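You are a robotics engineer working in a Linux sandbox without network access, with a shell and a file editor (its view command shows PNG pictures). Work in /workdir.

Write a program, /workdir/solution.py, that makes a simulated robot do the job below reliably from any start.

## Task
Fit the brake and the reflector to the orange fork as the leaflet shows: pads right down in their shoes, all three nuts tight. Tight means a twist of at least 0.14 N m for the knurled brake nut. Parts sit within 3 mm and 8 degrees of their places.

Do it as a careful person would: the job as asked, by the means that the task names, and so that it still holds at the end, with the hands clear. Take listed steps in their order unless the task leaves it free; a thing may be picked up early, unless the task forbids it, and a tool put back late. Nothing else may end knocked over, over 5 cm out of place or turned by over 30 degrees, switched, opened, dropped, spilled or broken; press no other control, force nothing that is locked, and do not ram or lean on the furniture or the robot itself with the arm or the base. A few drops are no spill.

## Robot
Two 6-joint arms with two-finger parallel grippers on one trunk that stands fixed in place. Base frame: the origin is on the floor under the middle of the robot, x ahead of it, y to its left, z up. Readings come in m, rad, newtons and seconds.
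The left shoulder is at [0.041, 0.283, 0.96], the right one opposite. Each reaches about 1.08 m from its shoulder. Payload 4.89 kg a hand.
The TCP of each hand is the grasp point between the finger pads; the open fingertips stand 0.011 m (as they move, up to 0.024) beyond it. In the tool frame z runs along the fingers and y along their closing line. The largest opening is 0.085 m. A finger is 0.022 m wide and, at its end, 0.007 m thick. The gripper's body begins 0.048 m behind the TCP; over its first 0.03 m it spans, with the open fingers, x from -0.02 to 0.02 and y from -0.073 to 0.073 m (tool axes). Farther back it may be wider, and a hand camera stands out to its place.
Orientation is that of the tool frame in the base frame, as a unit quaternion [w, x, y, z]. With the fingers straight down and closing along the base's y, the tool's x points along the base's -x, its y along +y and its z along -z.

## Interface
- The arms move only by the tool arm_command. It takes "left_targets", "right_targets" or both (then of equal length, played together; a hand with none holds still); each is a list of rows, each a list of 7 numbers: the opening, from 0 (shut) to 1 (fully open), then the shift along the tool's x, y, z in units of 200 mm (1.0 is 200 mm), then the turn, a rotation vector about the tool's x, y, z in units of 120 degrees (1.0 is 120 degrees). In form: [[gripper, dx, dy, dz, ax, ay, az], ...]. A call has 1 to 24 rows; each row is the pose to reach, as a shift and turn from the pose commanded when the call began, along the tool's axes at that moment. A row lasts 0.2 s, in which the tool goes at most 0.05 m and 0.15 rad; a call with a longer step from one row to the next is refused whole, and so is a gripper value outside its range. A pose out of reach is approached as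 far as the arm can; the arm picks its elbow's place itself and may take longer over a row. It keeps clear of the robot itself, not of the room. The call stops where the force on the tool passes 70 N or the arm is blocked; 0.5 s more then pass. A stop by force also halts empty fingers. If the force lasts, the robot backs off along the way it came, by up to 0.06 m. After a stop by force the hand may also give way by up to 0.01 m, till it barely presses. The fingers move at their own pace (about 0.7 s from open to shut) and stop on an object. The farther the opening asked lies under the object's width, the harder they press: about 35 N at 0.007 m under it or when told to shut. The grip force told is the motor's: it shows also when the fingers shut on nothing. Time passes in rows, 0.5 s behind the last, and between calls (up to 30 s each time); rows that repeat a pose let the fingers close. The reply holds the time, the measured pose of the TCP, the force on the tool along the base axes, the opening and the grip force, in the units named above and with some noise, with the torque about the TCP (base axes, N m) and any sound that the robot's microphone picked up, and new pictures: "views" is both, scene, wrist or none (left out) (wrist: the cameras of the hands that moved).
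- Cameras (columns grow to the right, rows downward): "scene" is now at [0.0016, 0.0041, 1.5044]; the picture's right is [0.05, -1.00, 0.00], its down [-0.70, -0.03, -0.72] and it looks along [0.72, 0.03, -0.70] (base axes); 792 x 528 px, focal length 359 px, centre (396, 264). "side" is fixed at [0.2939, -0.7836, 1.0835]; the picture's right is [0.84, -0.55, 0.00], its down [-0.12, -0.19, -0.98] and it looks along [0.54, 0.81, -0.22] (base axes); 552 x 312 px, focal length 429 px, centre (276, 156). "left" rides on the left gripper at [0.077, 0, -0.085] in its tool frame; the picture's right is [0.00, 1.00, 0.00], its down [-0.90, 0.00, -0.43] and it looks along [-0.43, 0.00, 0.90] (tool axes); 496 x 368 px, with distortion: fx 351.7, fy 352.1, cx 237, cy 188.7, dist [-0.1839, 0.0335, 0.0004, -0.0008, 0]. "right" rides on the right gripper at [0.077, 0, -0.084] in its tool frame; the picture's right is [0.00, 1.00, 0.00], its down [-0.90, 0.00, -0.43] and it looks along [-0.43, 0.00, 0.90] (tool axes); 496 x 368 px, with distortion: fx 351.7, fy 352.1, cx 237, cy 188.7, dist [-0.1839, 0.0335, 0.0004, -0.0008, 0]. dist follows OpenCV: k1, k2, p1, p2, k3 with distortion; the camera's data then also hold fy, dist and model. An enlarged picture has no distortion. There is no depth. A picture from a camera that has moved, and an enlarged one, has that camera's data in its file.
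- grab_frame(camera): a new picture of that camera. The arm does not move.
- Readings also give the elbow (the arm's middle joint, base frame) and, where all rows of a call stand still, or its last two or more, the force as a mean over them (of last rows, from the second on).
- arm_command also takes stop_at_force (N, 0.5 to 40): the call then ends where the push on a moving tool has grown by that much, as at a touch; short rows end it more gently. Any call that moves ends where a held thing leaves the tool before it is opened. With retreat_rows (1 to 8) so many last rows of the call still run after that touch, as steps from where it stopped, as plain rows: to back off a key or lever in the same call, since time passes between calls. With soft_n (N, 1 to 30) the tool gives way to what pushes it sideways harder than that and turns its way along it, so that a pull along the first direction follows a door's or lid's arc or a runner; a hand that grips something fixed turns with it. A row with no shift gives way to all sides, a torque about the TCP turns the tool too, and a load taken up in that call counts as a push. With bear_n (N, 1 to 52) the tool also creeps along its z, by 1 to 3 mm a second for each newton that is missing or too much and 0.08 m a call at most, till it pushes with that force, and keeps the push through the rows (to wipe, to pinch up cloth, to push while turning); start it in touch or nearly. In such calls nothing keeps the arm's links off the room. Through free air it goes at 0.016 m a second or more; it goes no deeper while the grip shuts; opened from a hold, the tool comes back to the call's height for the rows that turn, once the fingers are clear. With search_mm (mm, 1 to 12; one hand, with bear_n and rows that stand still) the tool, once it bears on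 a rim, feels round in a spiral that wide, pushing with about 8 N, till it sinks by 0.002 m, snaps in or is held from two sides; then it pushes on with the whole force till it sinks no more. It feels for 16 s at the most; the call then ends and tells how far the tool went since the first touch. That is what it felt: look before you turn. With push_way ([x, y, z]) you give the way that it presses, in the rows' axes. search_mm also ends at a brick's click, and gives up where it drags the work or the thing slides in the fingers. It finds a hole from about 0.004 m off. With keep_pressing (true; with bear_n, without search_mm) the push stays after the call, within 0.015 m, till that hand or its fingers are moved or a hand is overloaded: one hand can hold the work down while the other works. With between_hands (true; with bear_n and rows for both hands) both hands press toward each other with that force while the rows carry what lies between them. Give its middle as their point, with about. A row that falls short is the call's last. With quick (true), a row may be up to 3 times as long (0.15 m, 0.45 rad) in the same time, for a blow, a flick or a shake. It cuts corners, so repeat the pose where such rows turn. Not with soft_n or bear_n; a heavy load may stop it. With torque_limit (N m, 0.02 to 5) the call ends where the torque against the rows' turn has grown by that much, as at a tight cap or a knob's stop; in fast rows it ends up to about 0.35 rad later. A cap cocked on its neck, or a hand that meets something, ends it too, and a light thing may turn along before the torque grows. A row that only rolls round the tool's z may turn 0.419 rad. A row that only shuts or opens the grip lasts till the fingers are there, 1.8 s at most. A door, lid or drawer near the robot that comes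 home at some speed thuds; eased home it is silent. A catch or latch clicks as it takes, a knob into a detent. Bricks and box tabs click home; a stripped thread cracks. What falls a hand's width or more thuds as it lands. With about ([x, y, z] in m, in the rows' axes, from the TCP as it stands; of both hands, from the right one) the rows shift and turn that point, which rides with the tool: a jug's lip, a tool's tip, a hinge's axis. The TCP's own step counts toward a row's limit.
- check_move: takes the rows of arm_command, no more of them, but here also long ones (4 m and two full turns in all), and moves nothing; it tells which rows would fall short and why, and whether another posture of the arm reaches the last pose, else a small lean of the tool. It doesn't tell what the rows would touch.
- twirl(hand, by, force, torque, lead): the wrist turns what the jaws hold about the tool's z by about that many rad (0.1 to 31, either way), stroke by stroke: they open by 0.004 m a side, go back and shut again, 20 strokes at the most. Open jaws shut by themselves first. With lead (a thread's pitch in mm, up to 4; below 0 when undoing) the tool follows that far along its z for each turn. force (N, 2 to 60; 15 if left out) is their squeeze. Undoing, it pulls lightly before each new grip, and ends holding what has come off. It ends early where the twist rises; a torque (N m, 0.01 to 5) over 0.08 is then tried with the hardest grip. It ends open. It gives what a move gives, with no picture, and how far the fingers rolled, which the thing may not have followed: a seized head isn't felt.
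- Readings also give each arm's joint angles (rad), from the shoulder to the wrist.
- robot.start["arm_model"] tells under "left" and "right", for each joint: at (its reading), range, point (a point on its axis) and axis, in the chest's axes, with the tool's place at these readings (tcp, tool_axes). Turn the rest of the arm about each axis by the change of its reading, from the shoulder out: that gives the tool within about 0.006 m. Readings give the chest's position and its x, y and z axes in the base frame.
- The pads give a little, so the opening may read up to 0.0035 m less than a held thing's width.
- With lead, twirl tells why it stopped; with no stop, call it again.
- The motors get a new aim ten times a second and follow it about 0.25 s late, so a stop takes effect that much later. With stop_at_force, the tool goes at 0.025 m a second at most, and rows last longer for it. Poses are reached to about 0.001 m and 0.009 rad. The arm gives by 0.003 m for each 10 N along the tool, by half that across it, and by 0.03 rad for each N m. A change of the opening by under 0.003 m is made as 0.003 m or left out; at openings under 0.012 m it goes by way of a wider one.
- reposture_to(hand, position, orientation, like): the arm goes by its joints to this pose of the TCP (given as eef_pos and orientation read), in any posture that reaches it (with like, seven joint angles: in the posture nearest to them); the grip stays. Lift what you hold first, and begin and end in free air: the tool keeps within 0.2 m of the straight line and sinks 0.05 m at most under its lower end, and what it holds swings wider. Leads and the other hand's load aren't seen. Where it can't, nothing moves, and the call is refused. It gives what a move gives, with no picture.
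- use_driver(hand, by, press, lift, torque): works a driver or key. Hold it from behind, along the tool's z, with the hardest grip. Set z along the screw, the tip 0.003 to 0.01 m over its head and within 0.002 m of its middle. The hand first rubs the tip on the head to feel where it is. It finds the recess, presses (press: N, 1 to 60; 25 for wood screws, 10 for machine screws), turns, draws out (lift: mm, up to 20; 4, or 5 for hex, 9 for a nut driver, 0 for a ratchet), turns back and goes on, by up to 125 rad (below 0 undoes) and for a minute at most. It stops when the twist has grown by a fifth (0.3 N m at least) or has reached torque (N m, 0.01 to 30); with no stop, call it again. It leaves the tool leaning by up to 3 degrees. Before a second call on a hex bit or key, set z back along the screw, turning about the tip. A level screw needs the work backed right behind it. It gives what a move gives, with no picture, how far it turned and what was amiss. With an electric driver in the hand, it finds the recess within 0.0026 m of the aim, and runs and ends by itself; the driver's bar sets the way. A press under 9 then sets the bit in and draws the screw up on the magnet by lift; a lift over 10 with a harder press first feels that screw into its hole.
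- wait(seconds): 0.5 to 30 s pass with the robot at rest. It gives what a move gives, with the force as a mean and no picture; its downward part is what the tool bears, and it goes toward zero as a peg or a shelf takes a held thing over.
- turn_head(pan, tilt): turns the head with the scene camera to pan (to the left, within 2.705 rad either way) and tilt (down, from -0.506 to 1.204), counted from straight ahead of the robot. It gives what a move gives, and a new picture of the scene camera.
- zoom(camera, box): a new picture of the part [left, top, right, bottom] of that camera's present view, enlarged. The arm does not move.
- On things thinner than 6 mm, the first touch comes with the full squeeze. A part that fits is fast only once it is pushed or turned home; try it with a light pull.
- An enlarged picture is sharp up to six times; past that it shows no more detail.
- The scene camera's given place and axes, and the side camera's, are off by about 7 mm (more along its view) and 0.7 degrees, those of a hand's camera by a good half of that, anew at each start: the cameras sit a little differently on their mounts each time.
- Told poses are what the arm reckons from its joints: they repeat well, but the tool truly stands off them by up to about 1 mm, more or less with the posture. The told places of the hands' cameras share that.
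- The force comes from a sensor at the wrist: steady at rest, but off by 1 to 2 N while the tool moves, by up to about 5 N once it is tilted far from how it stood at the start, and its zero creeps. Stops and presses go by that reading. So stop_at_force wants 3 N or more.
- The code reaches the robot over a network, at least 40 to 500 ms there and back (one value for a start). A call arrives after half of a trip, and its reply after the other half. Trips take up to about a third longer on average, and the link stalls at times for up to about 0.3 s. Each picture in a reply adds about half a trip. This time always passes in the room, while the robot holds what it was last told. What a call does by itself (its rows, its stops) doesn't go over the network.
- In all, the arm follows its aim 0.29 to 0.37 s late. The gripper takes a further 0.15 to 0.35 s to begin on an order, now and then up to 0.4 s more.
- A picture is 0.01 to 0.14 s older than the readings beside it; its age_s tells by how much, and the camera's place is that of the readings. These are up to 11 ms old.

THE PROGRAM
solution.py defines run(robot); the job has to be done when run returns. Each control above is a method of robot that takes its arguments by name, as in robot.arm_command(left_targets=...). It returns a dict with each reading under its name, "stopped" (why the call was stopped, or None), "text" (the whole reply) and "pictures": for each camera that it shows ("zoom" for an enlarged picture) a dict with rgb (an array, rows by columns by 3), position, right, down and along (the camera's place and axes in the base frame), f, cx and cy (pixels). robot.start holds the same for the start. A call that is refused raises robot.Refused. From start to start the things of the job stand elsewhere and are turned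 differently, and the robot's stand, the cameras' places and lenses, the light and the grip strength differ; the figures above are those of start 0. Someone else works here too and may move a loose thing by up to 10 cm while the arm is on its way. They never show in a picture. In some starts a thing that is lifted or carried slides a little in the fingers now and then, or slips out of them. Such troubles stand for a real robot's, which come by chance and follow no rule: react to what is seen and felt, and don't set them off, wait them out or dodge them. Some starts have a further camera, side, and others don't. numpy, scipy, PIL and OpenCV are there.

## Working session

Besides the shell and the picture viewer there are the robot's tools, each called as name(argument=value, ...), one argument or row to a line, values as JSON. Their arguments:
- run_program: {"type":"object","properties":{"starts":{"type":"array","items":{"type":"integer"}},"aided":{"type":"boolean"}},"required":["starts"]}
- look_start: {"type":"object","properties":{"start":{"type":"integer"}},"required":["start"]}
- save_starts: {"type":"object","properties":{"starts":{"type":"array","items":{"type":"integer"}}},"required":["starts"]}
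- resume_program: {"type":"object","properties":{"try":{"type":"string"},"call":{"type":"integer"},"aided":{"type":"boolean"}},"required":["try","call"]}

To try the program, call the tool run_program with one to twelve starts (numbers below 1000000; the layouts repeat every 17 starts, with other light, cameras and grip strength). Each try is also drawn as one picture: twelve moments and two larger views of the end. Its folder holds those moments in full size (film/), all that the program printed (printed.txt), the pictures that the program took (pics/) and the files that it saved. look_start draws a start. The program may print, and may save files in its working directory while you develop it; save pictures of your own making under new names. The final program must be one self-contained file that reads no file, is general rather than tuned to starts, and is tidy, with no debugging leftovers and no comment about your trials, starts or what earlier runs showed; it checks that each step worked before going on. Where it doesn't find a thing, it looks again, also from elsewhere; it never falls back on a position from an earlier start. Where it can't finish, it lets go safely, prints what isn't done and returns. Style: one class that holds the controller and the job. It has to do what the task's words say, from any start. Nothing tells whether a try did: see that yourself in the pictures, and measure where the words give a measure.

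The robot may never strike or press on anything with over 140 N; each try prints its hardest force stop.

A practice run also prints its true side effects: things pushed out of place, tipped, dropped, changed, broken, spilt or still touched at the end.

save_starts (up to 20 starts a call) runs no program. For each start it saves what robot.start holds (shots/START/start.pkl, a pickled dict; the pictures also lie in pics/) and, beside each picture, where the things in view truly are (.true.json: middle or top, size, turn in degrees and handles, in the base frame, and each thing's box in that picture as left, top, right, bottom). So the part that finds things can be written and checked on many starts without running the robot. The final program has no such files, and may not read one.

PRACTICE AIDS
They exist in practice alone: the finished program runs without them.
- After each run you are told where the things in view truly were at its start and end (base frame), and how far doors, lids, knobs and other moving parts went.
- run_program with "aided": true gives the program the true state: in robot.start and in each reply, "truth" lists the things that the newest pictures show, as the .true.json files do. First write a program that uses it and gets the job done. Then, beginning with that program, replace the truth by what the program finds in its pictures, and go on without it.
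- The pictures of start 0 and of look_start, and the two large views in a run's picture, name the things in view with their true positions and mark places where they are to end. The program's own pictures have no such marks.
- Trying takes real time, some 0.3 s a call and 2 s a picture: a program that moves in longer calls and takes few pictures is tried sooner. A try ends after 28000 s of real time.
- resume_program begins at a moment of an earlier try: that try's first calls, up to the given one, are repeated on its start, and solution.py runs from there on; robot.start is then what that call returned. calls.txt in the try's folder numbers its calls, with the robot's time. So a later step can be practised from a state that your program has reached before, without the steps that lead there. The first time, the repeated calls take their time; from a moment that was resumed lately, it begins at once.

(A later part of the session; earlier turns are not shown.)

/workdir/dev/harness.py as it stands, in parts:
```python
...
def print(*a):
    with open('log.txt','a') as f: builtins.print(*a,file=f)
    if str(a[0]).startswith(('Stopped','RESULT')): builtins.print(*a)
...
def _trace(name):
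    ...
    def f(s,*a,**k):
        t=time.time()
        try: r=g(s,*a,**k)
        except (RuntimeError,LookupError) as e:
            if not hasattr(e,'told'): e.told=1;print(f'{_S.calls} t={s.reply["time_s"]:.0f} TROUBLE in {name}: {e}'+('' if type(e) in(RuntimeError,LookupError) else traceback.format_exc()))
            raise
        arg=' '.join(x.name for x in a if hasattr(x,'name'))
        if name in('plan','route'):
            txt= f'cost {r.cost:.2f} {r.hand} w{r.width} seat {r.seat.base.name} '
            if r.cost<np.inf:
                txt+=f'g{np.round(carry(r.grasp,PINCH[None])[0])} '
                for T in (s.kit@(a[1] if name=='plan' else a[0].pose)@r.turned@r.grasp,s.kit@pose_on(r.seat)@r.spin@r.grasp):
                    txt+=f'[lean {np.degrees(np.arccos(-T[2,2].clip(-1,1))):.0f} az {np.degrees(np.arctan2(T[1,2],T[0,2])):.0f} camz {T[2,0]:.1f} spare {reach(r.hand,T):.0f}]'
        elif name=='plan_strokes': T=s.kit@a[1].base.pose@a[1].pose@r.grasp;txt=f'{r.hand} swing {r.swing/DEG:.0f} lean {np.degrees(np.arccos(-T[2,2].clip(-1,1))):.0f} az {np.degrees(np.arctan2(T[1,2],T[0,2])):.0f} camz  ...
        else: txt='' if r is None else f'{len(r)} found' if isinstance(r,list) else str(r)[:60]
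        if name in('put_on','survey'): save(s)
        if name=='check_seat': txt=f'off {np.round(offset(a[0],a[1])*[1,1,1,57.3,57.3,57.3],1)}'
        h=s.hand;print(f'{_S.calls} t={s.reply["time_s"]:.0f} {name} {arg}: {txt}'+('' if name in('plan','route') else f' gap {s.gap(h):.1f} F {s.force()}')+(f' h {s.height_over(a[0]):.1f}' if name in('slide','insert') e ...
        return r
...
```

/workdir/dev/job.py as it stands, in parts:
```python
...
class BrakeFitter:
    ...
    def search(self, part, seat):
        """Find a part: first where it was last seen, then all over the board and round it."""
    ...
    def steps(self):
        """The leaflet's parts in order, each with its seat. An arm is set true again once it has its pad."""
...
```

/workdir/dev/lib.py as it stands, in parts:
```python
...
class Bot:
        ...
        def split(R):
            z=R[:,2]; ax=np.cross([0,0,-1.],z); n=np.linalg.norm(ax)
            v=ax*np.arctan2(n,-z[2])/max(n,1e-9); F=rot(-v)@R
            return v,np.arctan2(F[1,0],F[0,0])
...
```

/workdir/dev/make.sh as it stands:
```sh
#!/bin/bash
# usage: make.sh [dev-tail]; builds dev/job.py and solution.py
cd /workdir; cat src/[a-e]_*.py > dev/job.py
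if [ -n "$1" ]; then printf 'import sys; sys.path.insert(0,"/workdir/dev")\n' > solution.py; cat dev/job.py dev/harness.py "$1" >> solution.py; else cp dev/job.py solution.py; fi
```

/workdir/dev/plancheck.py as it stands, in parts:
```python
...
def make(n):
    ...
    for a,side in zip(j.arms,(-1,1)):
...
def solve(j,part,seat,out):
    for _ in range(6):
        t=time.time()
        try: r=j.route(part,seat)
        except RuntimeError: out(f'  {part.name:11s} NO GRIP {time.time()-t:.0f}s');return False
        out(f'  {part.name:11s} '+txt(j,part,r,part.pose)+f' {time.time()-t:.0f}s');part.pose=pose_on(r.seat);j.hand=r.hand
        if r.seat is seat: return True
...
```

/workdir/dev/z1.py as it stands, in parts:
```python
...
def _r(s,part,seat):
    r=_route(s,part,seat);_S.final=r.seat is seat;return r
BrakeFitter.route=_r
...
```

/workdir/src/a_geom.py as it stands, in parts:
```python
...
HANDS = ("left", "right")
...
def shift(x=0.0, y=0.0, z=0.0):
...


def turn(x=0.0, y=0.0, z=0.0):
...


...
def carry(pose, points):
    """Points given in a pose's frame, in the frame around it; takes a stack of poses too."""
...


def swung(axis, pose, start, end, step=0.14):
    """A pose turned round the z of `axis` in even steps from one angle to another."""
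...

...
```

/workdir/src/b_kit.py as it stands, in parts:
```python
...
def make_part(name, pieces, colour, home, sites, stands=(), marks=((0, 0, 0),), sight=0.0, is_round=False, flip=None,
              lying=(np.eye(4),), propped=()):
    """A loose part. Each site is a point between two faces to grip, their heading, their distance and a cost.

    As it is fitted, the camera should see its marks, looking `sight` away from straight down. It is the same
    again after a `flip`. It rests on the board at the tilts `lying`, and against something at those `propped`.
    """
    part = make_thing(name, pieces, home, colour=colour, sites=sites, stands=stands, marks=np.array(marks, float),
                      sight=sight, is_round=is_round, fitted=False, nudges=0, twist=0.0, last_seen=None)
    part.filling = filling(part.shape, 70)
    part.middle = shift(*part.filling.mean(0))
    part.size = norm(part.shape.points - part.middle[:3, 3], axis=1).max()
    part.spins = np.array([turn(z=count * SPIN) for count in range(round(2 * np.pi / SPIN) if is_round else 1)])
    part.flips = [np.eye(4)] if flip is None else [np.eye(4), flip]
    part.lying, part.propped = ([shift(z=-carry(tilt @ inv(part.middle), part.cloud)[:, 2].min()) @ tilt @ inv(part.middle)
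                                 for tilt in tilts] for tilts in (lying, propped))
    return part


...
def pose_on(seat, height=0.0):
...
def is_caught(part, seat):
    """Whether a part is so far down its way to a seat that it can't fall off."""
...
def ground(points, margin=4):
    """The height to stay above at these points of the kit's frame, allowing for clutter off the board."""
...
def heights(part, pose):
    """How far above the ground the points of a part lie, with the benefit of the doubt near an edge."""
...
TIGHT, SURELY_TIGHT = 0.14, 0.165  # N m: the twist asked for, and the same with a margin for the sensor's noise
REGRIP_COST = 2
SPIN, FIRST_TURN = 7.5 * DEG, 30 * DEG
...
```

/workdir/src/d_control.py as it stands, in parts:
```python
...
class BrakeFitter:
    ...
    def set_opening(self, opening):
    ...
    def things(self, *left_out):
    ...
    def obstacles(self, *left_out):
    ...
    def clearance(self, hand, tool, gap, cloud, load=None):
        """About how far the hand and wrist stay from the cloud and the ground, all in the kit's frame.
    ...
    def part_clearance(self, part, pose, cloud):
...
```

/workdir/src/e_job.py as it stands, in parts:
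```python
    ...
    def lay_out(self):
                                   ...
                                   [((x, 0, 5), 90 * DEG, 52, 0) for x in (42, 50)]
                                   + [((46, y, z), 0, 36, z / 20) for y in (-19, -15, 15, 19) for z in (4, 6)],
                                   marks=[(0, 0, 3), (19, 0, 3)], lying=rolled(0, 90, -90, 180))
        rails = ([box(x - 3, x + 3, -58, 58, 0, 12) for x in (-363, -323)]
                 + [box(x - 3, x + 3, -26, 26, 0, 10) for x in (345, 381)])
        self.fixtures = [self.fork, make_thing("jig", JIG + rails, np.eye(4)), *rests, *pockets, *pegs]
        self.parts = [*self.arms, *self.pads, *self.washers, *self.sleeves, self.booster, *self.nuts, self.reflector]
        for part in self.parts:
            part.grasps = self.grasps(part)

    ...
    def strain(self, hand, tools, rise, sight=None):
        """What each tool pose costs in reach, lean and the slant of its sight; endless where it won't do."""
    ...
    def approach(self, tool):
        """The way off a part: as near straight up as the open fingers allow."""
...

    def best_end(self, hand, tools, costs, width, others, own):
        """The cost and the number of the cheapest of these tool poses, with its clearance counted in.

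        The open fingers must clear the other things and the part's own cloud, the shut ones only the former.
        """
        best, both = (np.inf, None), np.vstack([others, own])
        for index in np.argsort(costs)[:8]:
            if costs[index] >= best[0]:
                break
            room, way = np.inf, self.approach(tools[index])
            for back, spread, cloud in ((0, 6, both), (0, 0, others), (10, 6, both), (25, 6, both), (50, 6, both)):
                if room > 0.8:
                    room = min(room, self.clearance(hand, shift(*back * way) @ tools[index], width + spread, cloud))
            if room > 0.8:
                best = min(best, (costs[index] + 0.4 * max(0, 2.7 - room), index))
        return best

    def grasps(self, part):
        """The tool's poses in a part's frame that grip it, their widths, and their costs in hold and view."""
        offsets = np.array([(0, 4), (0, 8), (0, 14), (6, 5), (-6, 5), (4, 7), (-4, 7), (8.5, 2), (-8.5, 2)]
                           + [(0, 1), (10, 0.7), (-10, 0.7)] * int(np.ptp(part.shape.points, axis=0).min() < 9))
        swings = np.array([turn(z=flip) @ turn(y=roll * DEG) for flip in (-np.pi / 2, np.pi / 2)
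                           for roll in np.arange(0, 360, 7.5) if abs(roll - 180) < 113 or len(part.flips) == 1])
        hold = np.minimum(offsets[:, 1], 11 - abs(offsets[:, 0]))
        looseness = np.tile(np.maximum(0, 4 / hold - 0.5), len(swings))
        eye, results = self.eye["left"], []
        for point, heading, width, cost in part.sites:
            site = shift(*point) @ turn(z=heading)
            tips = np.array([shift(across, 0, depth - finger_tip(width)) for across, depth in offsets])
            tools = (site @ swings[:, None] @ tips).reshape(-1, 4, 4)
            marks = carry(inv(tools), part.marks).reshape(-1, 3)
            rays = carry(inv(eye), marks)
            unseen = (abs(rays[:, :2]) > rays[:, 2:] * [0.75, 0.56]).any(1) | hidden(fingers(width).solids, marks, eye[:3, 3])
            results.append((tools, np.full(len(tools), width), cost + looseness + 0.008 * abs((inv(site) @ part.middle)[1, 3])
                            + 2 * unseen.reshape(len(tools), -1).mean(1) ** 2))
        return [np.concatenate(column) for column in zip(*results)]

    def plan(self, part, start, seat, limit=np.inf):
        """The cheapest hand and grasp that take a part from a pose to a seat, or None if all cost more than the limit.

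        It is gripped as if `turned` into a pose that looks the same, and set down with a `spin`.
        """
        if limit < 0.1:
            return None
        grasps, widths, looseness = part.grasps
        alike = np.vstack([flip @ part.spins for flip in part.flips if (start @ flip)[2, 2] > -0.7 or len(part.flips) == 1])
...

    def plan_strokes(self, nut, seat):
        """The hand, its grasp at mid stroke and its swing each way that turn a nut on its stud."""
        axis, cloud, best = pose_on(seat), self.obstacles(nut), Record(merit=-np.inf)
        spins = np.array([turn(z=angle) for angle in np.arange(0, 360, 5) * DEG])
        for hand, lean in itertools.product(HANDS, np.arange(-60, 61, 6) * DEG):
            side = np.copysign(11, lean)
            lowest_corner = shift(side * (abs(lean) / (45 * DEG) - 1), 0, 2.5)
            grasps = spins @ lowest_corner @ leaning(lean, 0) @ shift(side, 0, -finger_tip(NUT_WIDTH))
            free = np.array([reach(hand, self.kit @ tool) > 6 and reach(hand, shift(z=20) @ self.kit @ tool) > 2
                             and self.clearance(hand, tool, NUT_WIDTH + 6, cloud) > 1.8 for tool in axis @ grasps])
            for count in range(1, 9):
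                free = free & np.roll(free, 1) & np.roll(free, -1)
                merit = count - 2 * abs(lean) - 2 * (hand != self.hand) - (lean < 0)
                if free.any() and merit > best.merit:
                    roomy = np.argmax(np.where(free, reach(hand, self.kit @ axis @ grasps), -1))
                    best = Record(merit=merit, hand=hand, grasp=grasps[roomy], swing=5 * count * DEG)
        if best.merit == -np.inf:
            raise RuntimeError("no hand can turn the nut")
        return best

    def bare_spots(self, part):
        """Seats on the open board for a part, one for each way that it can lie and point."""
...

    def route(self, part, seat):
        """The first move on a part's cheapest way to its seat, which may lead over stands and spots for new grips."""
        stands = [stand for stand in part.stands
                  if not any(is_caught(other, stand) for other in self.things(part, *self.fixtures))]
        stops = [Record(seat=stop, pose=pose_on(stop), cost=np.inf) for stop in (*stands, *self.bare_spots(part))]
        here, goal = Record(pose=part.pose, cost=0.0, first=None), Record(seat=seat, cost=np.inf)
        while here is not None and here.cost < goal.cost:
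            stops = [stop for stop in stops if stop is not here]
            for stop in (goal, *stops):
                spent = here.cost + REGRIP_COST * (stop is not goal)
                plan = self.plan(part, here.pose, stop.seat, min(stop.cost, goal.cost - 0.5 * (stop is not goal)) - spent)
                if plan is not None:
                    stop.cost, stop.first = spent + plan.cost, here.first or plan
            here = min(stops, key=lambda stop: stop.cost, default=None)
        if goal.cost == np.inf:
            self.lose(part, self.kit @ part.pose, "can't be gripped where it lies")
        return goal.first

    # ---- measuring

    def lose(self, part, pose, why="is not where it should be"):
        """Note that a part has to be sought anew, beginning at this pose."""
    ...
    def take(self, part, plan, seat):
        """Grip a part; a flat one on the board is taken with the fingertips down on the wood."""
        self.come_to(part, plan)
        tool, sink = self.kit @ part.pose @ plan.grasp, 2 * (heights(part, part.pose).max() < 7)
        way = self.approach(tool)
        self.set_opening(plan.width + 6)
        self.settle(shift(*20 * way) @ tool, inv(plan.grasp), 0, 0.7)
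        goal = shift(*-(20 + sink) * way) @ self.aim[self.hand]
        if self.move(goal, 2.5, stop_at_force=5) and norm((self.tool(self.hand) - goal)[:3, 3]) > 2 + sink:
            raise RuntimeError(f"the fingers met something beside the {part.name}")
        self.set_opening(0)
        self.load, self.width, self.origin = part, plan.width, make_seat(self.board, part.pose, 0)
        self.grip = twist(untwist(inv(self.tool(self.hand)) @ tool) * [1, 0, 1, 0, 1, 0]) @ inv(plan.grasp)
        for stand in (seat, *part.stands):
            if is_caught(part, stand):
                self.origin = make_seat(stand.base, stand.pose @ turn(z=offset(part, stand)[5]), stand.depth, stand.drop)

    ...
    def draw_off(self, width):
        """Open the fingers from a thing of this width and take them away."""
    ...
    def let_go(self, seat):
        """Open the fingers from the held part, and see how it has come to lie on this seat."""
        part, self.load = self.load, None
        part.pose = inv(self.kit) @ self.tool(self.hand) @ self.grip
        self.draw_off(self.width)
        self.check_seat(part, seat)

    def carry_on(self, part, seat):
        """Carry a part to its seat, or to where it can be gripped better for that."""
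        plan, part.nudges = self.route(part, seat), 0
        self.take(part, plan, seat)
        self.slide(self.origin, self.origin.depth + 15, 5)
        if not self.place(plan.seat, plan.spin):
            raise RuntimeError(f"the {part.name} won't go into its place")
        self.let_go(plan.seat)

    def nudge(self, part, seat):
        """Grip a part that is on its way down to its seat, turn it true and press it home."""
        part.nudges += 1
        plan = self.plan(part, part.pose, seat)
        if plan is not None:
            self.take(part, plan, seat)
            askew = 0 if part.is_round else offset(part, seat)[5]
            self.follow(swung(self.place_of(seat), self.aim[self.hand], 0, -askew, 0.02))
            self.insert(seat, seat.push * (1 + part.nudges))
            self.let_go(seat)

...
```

```bash
cd /workdir; python3 - <<'E'
p='src/e_job.py';s=open(p).read()
a=s.index('    def best_end(self');b=s.index('    def grasps(self')
s=s[:a]+s[b:]
a=s.index('    def plan(self');b=s.index('    def plan_strokes(self')
s=s[:a]+'''    def make_ends(self, part, pose, variants, price, others):
        """For each hand, what each grasp of a part costs at one end of a move, with a `price` for the tool's poses.

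        The part is gripped as if turned by one of the variants, which leave it looking the same.
        """
        tools, ends = pose @ variants @ part.grasps[:, None], {}
        for hand in HANDS:
            costs = price(hand, tools)
            ends[hand] = Record(pose=pose, variants=variants, costs=costs, least=costs.min(1), chosen={}, others=others)
        return ends

    def pickings(self, part, pose):
        """The ends at which a part is taken up; a grip like one that failed there costs more."""
        def price(hand, tools):
            costs = self.strain(hand, self.kit @ tools, 40)
            for miss in part.misses:
                likeness = (tools[..., :3, 1] @ miss[:3, 1] * (tools[..., :3, 2] @ miss[:3, 2])) ** 8
                costs += likeness / (1 + (norm((tools - miss)[..., :3, 3], axis=-1) / 25) ** 2)
            return costs

        flips = [flip for flip in part.flips if (pose @ flip)[2, 2] > -0.7] or part.flips
        return self.make_ends(part, pose, np.vstack([flip @ part.spins for flip in flips]), price, self.obstacles(part))

    def placings(self, part, seat):
        """The ends at which a part is set on a seat; a nut needs room for its first turn too."""
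        def price(hand, tools):
            costs = self.strain(hand, self.kit @ tools, seat.depth + 7, None if seat.base is self.board else part.sight)
            return np.max([np.roll(costs, count, 1) for count in range(round(first_turn / SPIN) + 1)], 0)

        pose, first_turn, others = pose_on(seat, seat.drop), FIRST_TURN * seat.threaded, self.obstacles(part)
        if seat.threaded:
            others = carry(swung(pose, np.eye(4), 0, first_turn, 0.3), others).reshape(-1, 3)
        return self.make_ends(part, pose, part.spins, price, others)

    def refine(self, part, hand, end, number):
        """Choose the variant for a grasp at one end, with its clearance counted into the cost.

        The open fingers must clear the other things and the part itself, the shut ones only the former.
        """
        costs, both = end.costs[number], np.vstack([end.others, carry(end.pose, part.cloud)])
        order, end.least[number], end.chosen[number] = np.argsort(costs), np.inf, None
        for index in (*order[:6], *order[6::3]):
            if costs[index] >= end.least[number]:
                break
            tool = end.pose @ end.variants[index] @ part.grasps[number]
            room, way = np.inf, self.approach(tool)
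            for back, spread, cloud in ((0, 6, both), (0, 0, end.others), (10, 6, both), (25, 6, both), (50, 6, both)):
                if room > 0.8:
                    room = min(room, self.clearance(hand, shift(*back * way) @ tool, part.widths[number] + spread, cloud))
            cost = costs[index] + 0.4 * max(0, 2.7 - room)
            if room > 0.8 and cost < end.least[number]:
                end.least[number], end.chosen[number] = cost, end.variants[index]

    def plan(self, part, pickings, placings, limit=np.inf):
        """The cheapest hand and grasp that suit both ends of a move, or None if none costs less than the limit."""
        best = None
        for hand in sorted(HANDS, key=lambda hand: hand != self.hand):
            first, last = pickings[hand], placings[hand]
            while True:
                totals = part.looseness + first.least + last.least + 0.2 * (hand != self.hand)
                number = totals.argmin()
                if totals[number] >= limit:
                    break
                rough = [end for end in (first, last) if number not in end.chosen]
                if rough:
                    self.refine(part, hand, rough[0], number)
                else:
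                    limit = totals[number]
                    best = Record(cost=limit, hand=hand, width=part.widths[number], grasp=part.grasps[number],
                                  turned=first.chosen[number], spin=last.chosen[number])
        return best

'''+s[b:]
a=s.index('    def route(self');b=s.index('    # ---- measuring')
s=s[:a]+'''    def route(self, part, seat):
        """The first move on a part's cheapest way to its seat, which may lead over stands and spots for new grips."""
        stands = [stand for stand in part.stands
                  if not any(is_caught(other, stand) for other in self.things(part, *self.fixtures))]
        goal, *stops = (Record(seat=stop, pose=pose_on(stop), cost=np.inf, placings=None, first=None)
                        for stop in (seat, *stands, *self.bare_spots(part)))
        here = Record(pose=part.pose, cost=0.0, first=None)
        while here is not None and here.cost < goal.cost:
            stops, pickings = [stop for stop in stops if stop is not here], self.pickings(part, here.pose)
            for stop in (goal, *stops):
                spent = here.cost + REGRIP_COST * (stop is not goal)
                limit = min(stop.cost, goal.cost - 0.5 * (stop is not goal)) - spent
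                if limit > 0.1:
                    stop.placings = stop.placings or self.placings(part, stop.seat)
                    plan = self.plan(part, pickings, stop.placings, limit)
                    if plan is not None:
                        stop.cost, stop.first = spent + plan.cost, here.first or Record(seat=stop.seat, **vars(plan))
            here = min(stops, key=lambda stop: stop.cost, default=None)
        return goal.first

'''+s[b:]
s=s.replace("part.grasps = self.grasps(part)","part.grasps, part.widths, part.looseness = self.grasps(part)")
s=s.replace("plan = self.plan(part, part.pose, seat)","plan = self.plan(part, self.pickings(part, part.pose), self.placings(part, seat))")
s=s.replace('''        plan, part.nudges = self.route(part, seat), 0
''','''        plan, part.nudges = self.route(part, seat), 0
        if plan is None:
            self.lose(part, self.kit @ part.pose, "can't be gripped where it lies")
''')
s=s.replace('''        way = self.approach(tool)
        self.set_opening(plan.width + 6)
''','''        way = self.approach(tool)
        part.misses.append(part.pose @ plan.grasp)
        self.set_opening(plan.width + 6)
''')
s=s.replace('''        part.pose = inv(self.kit) @ self.tool(self.hand) @ self.grip
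        self.draw_off(self.width)
''','''        part.pose = inv(self.kit) @ self.tool(self.hand) @ self.grip
        if seat is not self.origin:
            part.misses.clear()
        self.draw_off(self.width)
''')
open(p,'w').write(s)
p='src/b_kit.py';s=open(p).read()
s=s.replace("nudges=0, twist=0.0, last_seen=None)","nudges=0, twist=0.0, last_seen=None, misses=[])")
open(p,'w').write(s)
p='dev/plancheck.py';s=open(p).read()
s=s.replace('''        try: r=j.route(part,seat)
        except RuntimeError: out''','''        r=j.route(part,seat)
        if r is None: out''')
open(p,'w').write(s)
p='dev/harness.py';s=open(p).read()
s=s.replace("        if name in('plan','route'):\n","        if name=='route' and r is None: txt='NONE'\n        elif name in('plan','route'):\n")
open(p,'w').write(s)
p='dev/z1.py';s=open(p).read()
s=s.replace("_S.final=r.seat is seat","_S.final=r is not None and r.seat is seat")
open(p,'w').write(s)
E
dev/make.sh dev/z1.py; cd dev; export OMP_NUM_THREADS=1; time python3 plancheck.py > /tmp/pc.txt; grep -c . /tmp/pc.txt; awk '/START/{s=$2} /NO GRIP|board|rest|pocket/{print s,$0} /^  [a-z]/{c=substr($0,15,4)+0; if(c>2.2) print "HIGH",s,$0}' /tmp/pc.txt | cut -c1-110
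```

```text
303
0   clamp arm   0.31 l w18 board [l30 az12 c0.5 sp98][l28 az-45 c0.5 sp382][ 30. -19.   6.] 1s
HIGH 0   cradle arm  3.24 r w23 fork [l55 az112 c0.5 sp40][l0 az-120 c-0.0 sp38][-7.  4. 14.] 1s
1   cradle arm  0.75 r w18 board [l50 az-7 c0.8 sp16][l50 az90 c0.8 sp288][30. 19. -4.] 5s
HIGH 1   cradle arm  3.24 l w18 fork [l62 az-90 c0.9 sp190][l8 az0 c0.1 sp53][30. 26. 15.] 1s
2   cradle arm  1.08 l w18 rest [l33 az146 c-0.5 sp80][l22 az180 c0.4 sp50][30. 24. -6.] 3s
3   cradle arm  1.26 l w18 board [l9 az11 c0.1 sp217][l5 az-90 c0.1 sp251][ 30.  25. -30.] 3s
HIGH 3   cradle arm  3.89 l w23 fork [l59 az98 c0.5 sp155][l8 az60 c0.1 sp15][-7.  4. 15.] 1s
HIGH 4   cradle arm  3.23 l w18 fork [l65 az-38 c0.9 sp376][l8 az0 c0.1 sp28][30. 26. 15.] 1s
5   cradle arm  1.54 l w18 rest [l33 az-180 c-0.5 sp77][l22 az180 c0.4 sp44][ 30.  26. -15.] 3s
8   cradle arm  0.91 l w18 board [l8 az-101 c0.0 sp243][l2 az-0 c0.0 sp21][30. 23.  9.] 5s
8   cradle arm  1.02 l w18 rest [l32 az0 c-0.5 sp103][l22 az180 c0.4 sp44][30. 24.  4.] 4s
10   cradle arm  0.98 l w18 board [l8 az-107 c0.0 sp181][l2 az-0 c0.0 sp125][30. 23.  9.] 4s
HIGH 10   cradle arm  2.92 l w18 fork [l55 az0 c0.8 sp232][l0 az-180 c-0.0 sp44][30. 24. 12.] 1s
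11   cradle arm  1.25 l w18 board [l19 az-67 c-0.3 sp176][l18 az0 c-0.3 sp29][30. 23.  3.] 4s
11   cradle arm  1.26 l w18 rest [l40 az0 c-0.6 sp80][l15 az180 c0.3 sp31][30. 24.  5.] 2s
11   pad         0.15 l w7.9 pocket [l15 az90 c0.3 sp111][l15 az-90 c0.3 sp153][-0.  0. 53.] 1s
HIGH 11   pad         2.34 r w12.0 clamp arm [l52 az-0 c0.8 sp81][l52 az-0 c0.8 sp44][-0. -3. 67.] 0s
HIGH 11   booster     3.50 l w18.5 fork [l38 az-75 c0.6 sp85][l38 az-75 c0.6 sp29][ 47. -47.  15.] 0s
HIGH 11   reflector   3.74 r w36 fork [l15 az0 c-0.3 sp82][l15 az0 c-0.3 sp43][ 46. -19.   7.] 1s
13   cradle arm  0.94 l w18 rest [l19 az153 c-0.3 sp185][l38 az180 c0.6 sp29][30. 23.  3.] 5s
15   cradle arm  1.03 l w18 rest [l33 az-126 c-0.5 sp127][l22 az180 c0.4 sp49][30. 24.  4.] 3s
HIGH 16   clamp arm   3.47 r w18 fork [l12 az-6 c-0.2 sp239][l52 az0 c0.8 sp3][ 30. -19.  22.] 1s
16   cradle arm  1.50 l w18 rest [l26 az175 c-0.4 sp127][l30 az180 c0.5 sp14][ 30.  24. -16.] 3s
real	2m34.907s
user	4m55.608s
sys	0m1.830s
```

```bash
cd /workdir; cat > dev/tries.py <<'E'
# per route: cost and number of insert attempts
import sys,re,glob,collections
S=collections.defaultdict(list)
for f in sorted(sum([glob.glob(f'/workdir/runs/{r}_start*/log.txt') for r in sys.argv[1:]],[])):
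    n=re.search(r'start(\d+)',f)[1];cur=None
    for l in open(f):
        m=re.search(r'route ([a-z ]+): cost (\S+) \w+ w([\d.]+) seat (\w+)',l)
        if m: cur=[n,float(m[2]),0,0,0];S[m[1].split()[-1],m[4][:2].replace('cr','cl')].append(cur)
        elif cur and ' line_up :' in l: cur[2]+=1
        elif cur and ' bear_down :' in l: cur[3]+=1
        elif cur and re.search(r'\d nudge ',l): cur[4]+=1
for k,v in sorted(S.items()):
    v=[x for x in v if x[2]]
    print(k,len(v),'high-cost first time',[x[1] for x in v if x[1]>2 and x[2]==1],'retries',[tuple(x[:3]) for x in v if x[2]>1],'nudged',sum(x[4]>0 for x in v))
E
python3 dev/tries.py 025 027; sed -i 's/^REGRIP_COST = 2/REGRIP_COST = 1/' src/b_kit.py; dev/make.sh dev/z1.py; cd dev; export OMP_NUM_THREADS=1; time python3 plancheck.py 0 1 3 4 10 11 16 8 > /tmp/pc.txt;  awk '/START/{s=$2} /NO GRIP|board|rest|pocket/{print s,$0} /^  [a-z]/{c=substr($0,15,4)+0; if(c>2.2) print "HIGH",s,$0}' /tmp/pc.txt | cut -c1-110
```

```text
('arm', 'bo') 5 high-cost first time [2.12] retries [] nudged 0
('arm', 'fo') 32 high-cost first time [3.12, 2.61, 2.95, 3.47, 4.16, 3.26, 3.39] retries [] nudged 4
('arm', 're') 5 high-cost first time [] retries [] nudged 0
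('booster', 'fo') 12 high-cost first time [] retries [] nudged 1
('nut', 'fo') 32 high-cost first time [] retries [('125', 0.27, 7), ('53', 0.37, 2), ('29', 0.61, 7), ('62', 0.62, 2)] nudged 0
('nut', 'pe') 0 high-cost first time [] retries [] nudged 0
('pad', 'bo') 5 high-cost first time [3.51, 6.79, 2.84] retries [] nudged 0
('pad', 'cl') 23 high-cost first time [2.1, 2.17] retries [] nudged 10
('pad', 'po') 10 high-cost first time [3.09, 2.96, 2.8, 6.47, 2.3, 6.68] retries [] nudged 0
('reflector', 'bo') 2 high-cost first time [2.45, 3.81] retries [] nudged 0
('reflector', 'fo') 9 high-cost first time [3.74] retries [] nudged 0
('sleeve', 'bo') 2 high-cost first time [2.46] retries [] nudged 0
('sleeve', 'fo') 24 high-cost first time [2.49, 2.96, 2.47] retries [] nudged 0
('sleeve', 'pe') 1 high-cost first time [2.51] retries [] nudged 0
('washer', 'fo') 23 high-cost first time [6.09] retries [] nudged 0
('washer', 'pe') 0 high-cost first time [] retries [] nudged 0
0   clamp arm   0.31 l w18 board [l30 az12 c0.5 sp98][l28 az45 c0.5 sp305][ 30. -19.   6.] 1s
0   cradle arm  0.88 l w18 rest [l26 az123 c-0.4 sp187][l30 az180 c0.5 sp53][30. 24. -6.] 2s
1   cradle arm  0.75 r w18 board [l50 az-7 c0.8 sp16][l50 az90 c0.8 sp288][30. 19. -4.] 6s
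1   cradle arm  0.83 r w18 rest [l25 az-90 c-0.4 sp180][l30 az180 c0.5 sp35][30. 24.  4.] 3s
3   cradle arm  1.32 l w18 board [l8 az-38 c-0.0 sp192][l3 az-90 c-0.0 sp50][30. 18. 18.] 4s
3   cradle arm  1.02 l w18 rest [l32 az-90 c-0.5 sp116][l22 az180 c0.4 sp48][30. 24.  4.] 3s
4   cradle arm  1.07 l w18 rest [l35 az-31 c-0.6 sp360][l22 az180 c0.4 sp49][30. 24.  4.] 2s
10   cradle arm  0.98 l w18 board [l8 az-107 c0.0 sp181][l2 az90 c0.0 sp297][30. 23.  9.] 6s
10   cradle arm  0.72 l w18 rest [l18 az90 c-0.3 sp288][l38 az180 c0.6 sp30][30. 23.  3.] 3s
11   cradle arm  1.25 l w18 board [l19 az-67 c-0.3 sp176][l18 az0 c-0.3 sp29][30. 23.  3.] 4s
11   cradle arm  1.26 l w18 rest [l40 az0 c-0.6 sp80][l15 az180 c0.3 sp31][30. 24.  5.] 3s
11   pad         0.15 l w7.9 pocket [l15 az90 c0.3 sp111][l15 az-90 c0.3 sp153][-0.  0. 53.] 2s
HIGH 11   pad         2.34 r w12.0 clamp arm [l52 az-0 c0.8 sp81][l52 az-0 c0.8 sp44][-0. -3. 67.] 0s
HIGH 11   booster     3.50 l w18.5 fork [l38 az-75 c0.6 sp85][l38 az-75 c0.6 sp29][ 47. -47.  15.] 0s
HIGH 11   reflector   3.74 r w36 fork [l15 az0 c-0.3 sp82][l15 az0 c-0.3 sp43][ 46. -19.   7.] 1s
16   clamp arm   0.96 r w18 rest [l12 az-6 c-0.2 sp226][l52 az0 c0.8 sp283][ 30. -23.   9.] 1s
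16   cradle arm  1.30 l w18 rest [l26 az175 c-0.4 sp127][l30 az180 c0.5 sp14][ 30.  24. -16.] 4s
8   cradle arm  0.91 l w18 board [l8 az-101 c0.0 sp243][l2 az-0 c0.0 sp21][30. 23.  9.] 5s
8   cradle arm  1.02 l w18 rest [l32 az0 c-0.5 sp103][l22 az180 c0.4 sp44][30. 24.  4.] 4s
real	1m32.674s
user	2m55.387s
sys	0m0.941s
```

```bash
cd /workdir; sed -i 's/^REGRIP_COST = 1/REGRIP_COST = 2/' src/b_kit.py; dev/make.sh dev/z1.py; cd dev; cat > dropcheck.py <<'E'
from plancheck import *
def case(n,k,seed):
    rng=np.random.default_rng(seed*1000+k*17+n);j=make(n);st=j.steps()
    for part,seat in st[:k]: part.pose=pose_on(seat)
    part,seat=st[k];home=part.pose[:2,3].copy();L=[0,3] if len(part.lying)==4 else range(len(part.lying));li=L[seed%len(L)]
    while 1:
        xy=home+(pose_on(seat)[:2,3]-home)*rng.uniform(0,1)+rng.normal(size=2)*25
        P=shift(*xy,ground(np.r_[xy,0],0))@turn(z=rng.uniform(0,6.3))@part.lying[li]
        if j.part_clearance(part,P,j.obstacles(part))>.5 and abs(heights(part,P).min())<1: break
    part.pose=P;return j,part,seat,li
def one(a):
    n,k,seed=a;j,part,seat,li=case(*a);P=part.pose;L=[];t=time.time();ok=solve(j,part,seat,L.append)
    return (n,k),ok,len(L),time.time()-t,f's{seed} lie{li} {np.round((P@part.middle)[:2,3]).astype(int).tolist()} hd{np.degrees(np.arctan2(*(P@inv(part.lying[li]))[1::-1,0])):.0f}'
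if __name__=='__main__':
    from multiprocessing import Pool
    ev=lambda s:list(map(int,s.split(',')))
    for key,g in itertools.groupby(Pool(2).imap(one,list(itertools.product(ev(sys.argv[1]),ev(sys.argv[2]),range(int(sys.argv[3]))))),lambda r:r[0]):
        g=list(g);print(key,'steps',[r[2] for r in g if r[1]],f'max {max(r[3] for r in g):.0f}s','FAIL',[r[4] for r in g if not r[1]],flush=True)
E
export OMP_NUM_THREADS=1; time timeout 575 python3 dropcheck.py 2 11,14,13,10,0,1 12
```

```text
(2, 11) steps [1, 1, 1, 1, 1, 1] max 13s FAIL ['s0 lie0 [29, -36] hd-61', 's1 lie1 [18, -14] hd165', 's3 lie1 [26, 21] hd-150', 's4 lie0 [-9, 58] hd179', 's9 lie1 [36, 2] hd-2', 's10 lie0 [27, -3] hd174']
(2, 14) steps [1, 1, 1, 1, 1, 1, 2] max 31s FAIL ['s0 lie0 [137, -28] hd151', 's4 lie0 [116, -23] hd141', 's7 lie1 [97, -54] hd91', 's8 lie0 [159, -14] hd123', 's9 lie1 [136, -19] hd76']
(2, 13) steps [1, 3, 2, 1, 3, 2, 2, 1, 3, 1, 3] max 18s FAIL ['s3 lie3 [161, 14] hd-33']
(2, 10) steps [1, 1, 1, 1, 1, 1, 1] max 3s FAIL ['s1 lie0 [-26, -17] hd-148', 's3 lie0 [-15, -22] hd-165', 's4 lie0 [-256, -19] hd54', 's9 lie0 [-71, -24] hd-152', 's10 lie0 [7, 10] hd-18']
(2, 0) steps [1, 2, 3, 1, 3, 1, 3, 1, 4, 1, 4] max 10s FAIL ['s2 lie0 [3, 11] hd55']
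(2, 1) steps [2, 4, 2, 3, 2, 3, 2, 3, 2, 3, 2] max 16s FAIL ['s11 lie3 [8, -8] hd74']
real	3m28.426s
user	6m49.238s
sys	0m1.190s
```

```bash
cd /workdir/dev; export OMP_NUM_THREADS=1; cat > dbg1.py <<'E'
from dropcheck import *
for a in sys.argv[1:]:
    j,part,seat,li=case(*map(int,a.split(',')));print('CASE',a,part.pose[:3,3])
    P=j.pickings(part,part.pose)
    for h in HANDS:
        e=P[h];R=[]
        for g in np.flatnonzero(np.isfinite(e.least))[::7]:
            for i in np.flatnonzero(np.isfinite(e.costs[g])):
                T=e.pose@e.variants[i]@part.grasps[g];way=j.approach(T)
                r=[j.clearance(h,shift(*b*way)@T,part.widths[g]+6,e.others) for b in (0,)]
                if r[0]>0.8: r+=[j.clearance(h,shift(*b*way)@T,part.widths[g]+6,e.others) for b in (10,25,50)];R.append((min(r),r,np.degrees(np.arccos(-T[2,2])),np.degrees(np.arctan2(T[1,2],T[0,2]))))
        R.sort(key=lambda r:-r[0]);print(h,len(R),[(np.round(r[1],1),round(r[2]),round(r[3])) for r in R[:2]])
E
python3 dbg1.py 2,14,0 2,14,4 2,14,7 2,14,8 2,11,10 2,11,0 2,10,1 2,10,4
```

```text
CASE 2,14,0 [137.61 -27.58   6.  ]
left 2 [(array([ 1.4, -0.6, -2.6, -0.1]), 38, 106), (array([ 1.4, -0.6, -2.6, -0.1]), 38, 106)]
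right 3 [(array([ 2.2, -2.9, -3.4, -1.4]), 52, 121), (array([ 1.7, -3.3, -3.5, -2.6]), 60, 128)]
CASE 2,14,4 [117.31 -22.84   6.  ]
left 0 []
right 0 []
CASE 2,14,7 [ 91.98 -55.04  14.96]
left 0 []
right 0 []
CASE 2,14,8 [159.76 -14.43   6.  ]
left 5 [(array([ 1.6, -2.9, -6.5, -6.4]), 60, 108), (array([ 1.3, -2.7, -4.4, -6.5]), 60, 93)]
right 0 []
CASE 2,11,10 [27.78 -2.37  6.  ]
left 0 []
right 0 []
CASE 2,11,0 [ 27.76 -35.66   6.  ]
left 0 []
right 0 []
CASE 2,10,1 [ 9.19 18.1   6.  ]
left 8 [(array([ 3.3,  7.4, 10.1, 16.8]), 8, 77), (array([ 2.6,  4.6,  8. , 14.7]), 0, 92)]
right 0 []
CASE 2,10,4 [-275.2   -65.14    0.  ]
left 54 [(array([ 6.1, 12.4, 18.5, 27.1]), 0, -156), (array([ 5.7, 12.5, 22.5, 30.3]), 23, 39)]
right 0 []
```

```bash
cd /workdir; wc -l src/*.py; ls; ls dev
```

```text
  222 src/a_geom.py
  162 src/b_kit.py
  259 src/c_vision.py
  213 src/d_control.py
  681 src/e_job.py
 1537 total
dev
pics
runs
shots
solution.py
src
src_ctx3
src_ctx4
src_ctx6a
src_ctx7a
src_ctx7b
start0
__pycache__
ba.py
dbg1.py
dbg2.py
dropcheck.py
edge.py
eps.py
full.py
go.py
grips.py
harness.py
heights.py
job.py
kin.py
lg.sh
lib.py
make.sh
meas.py
mont.py
off.py
pk.sh
plancheck.py
shapes1.py
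shapes2.py
shapes3.py
sitecheck.py
slides.py
spotcheck.py
sr.sh
srcheck.py
t1.py
tr.sh
tries.py
x1.py
x2.py
x3.py
x4.py
x5.py
x6.py
y1.py
y2.py
y3.py
y4.py
y5.py
y6.py
z1.py
```

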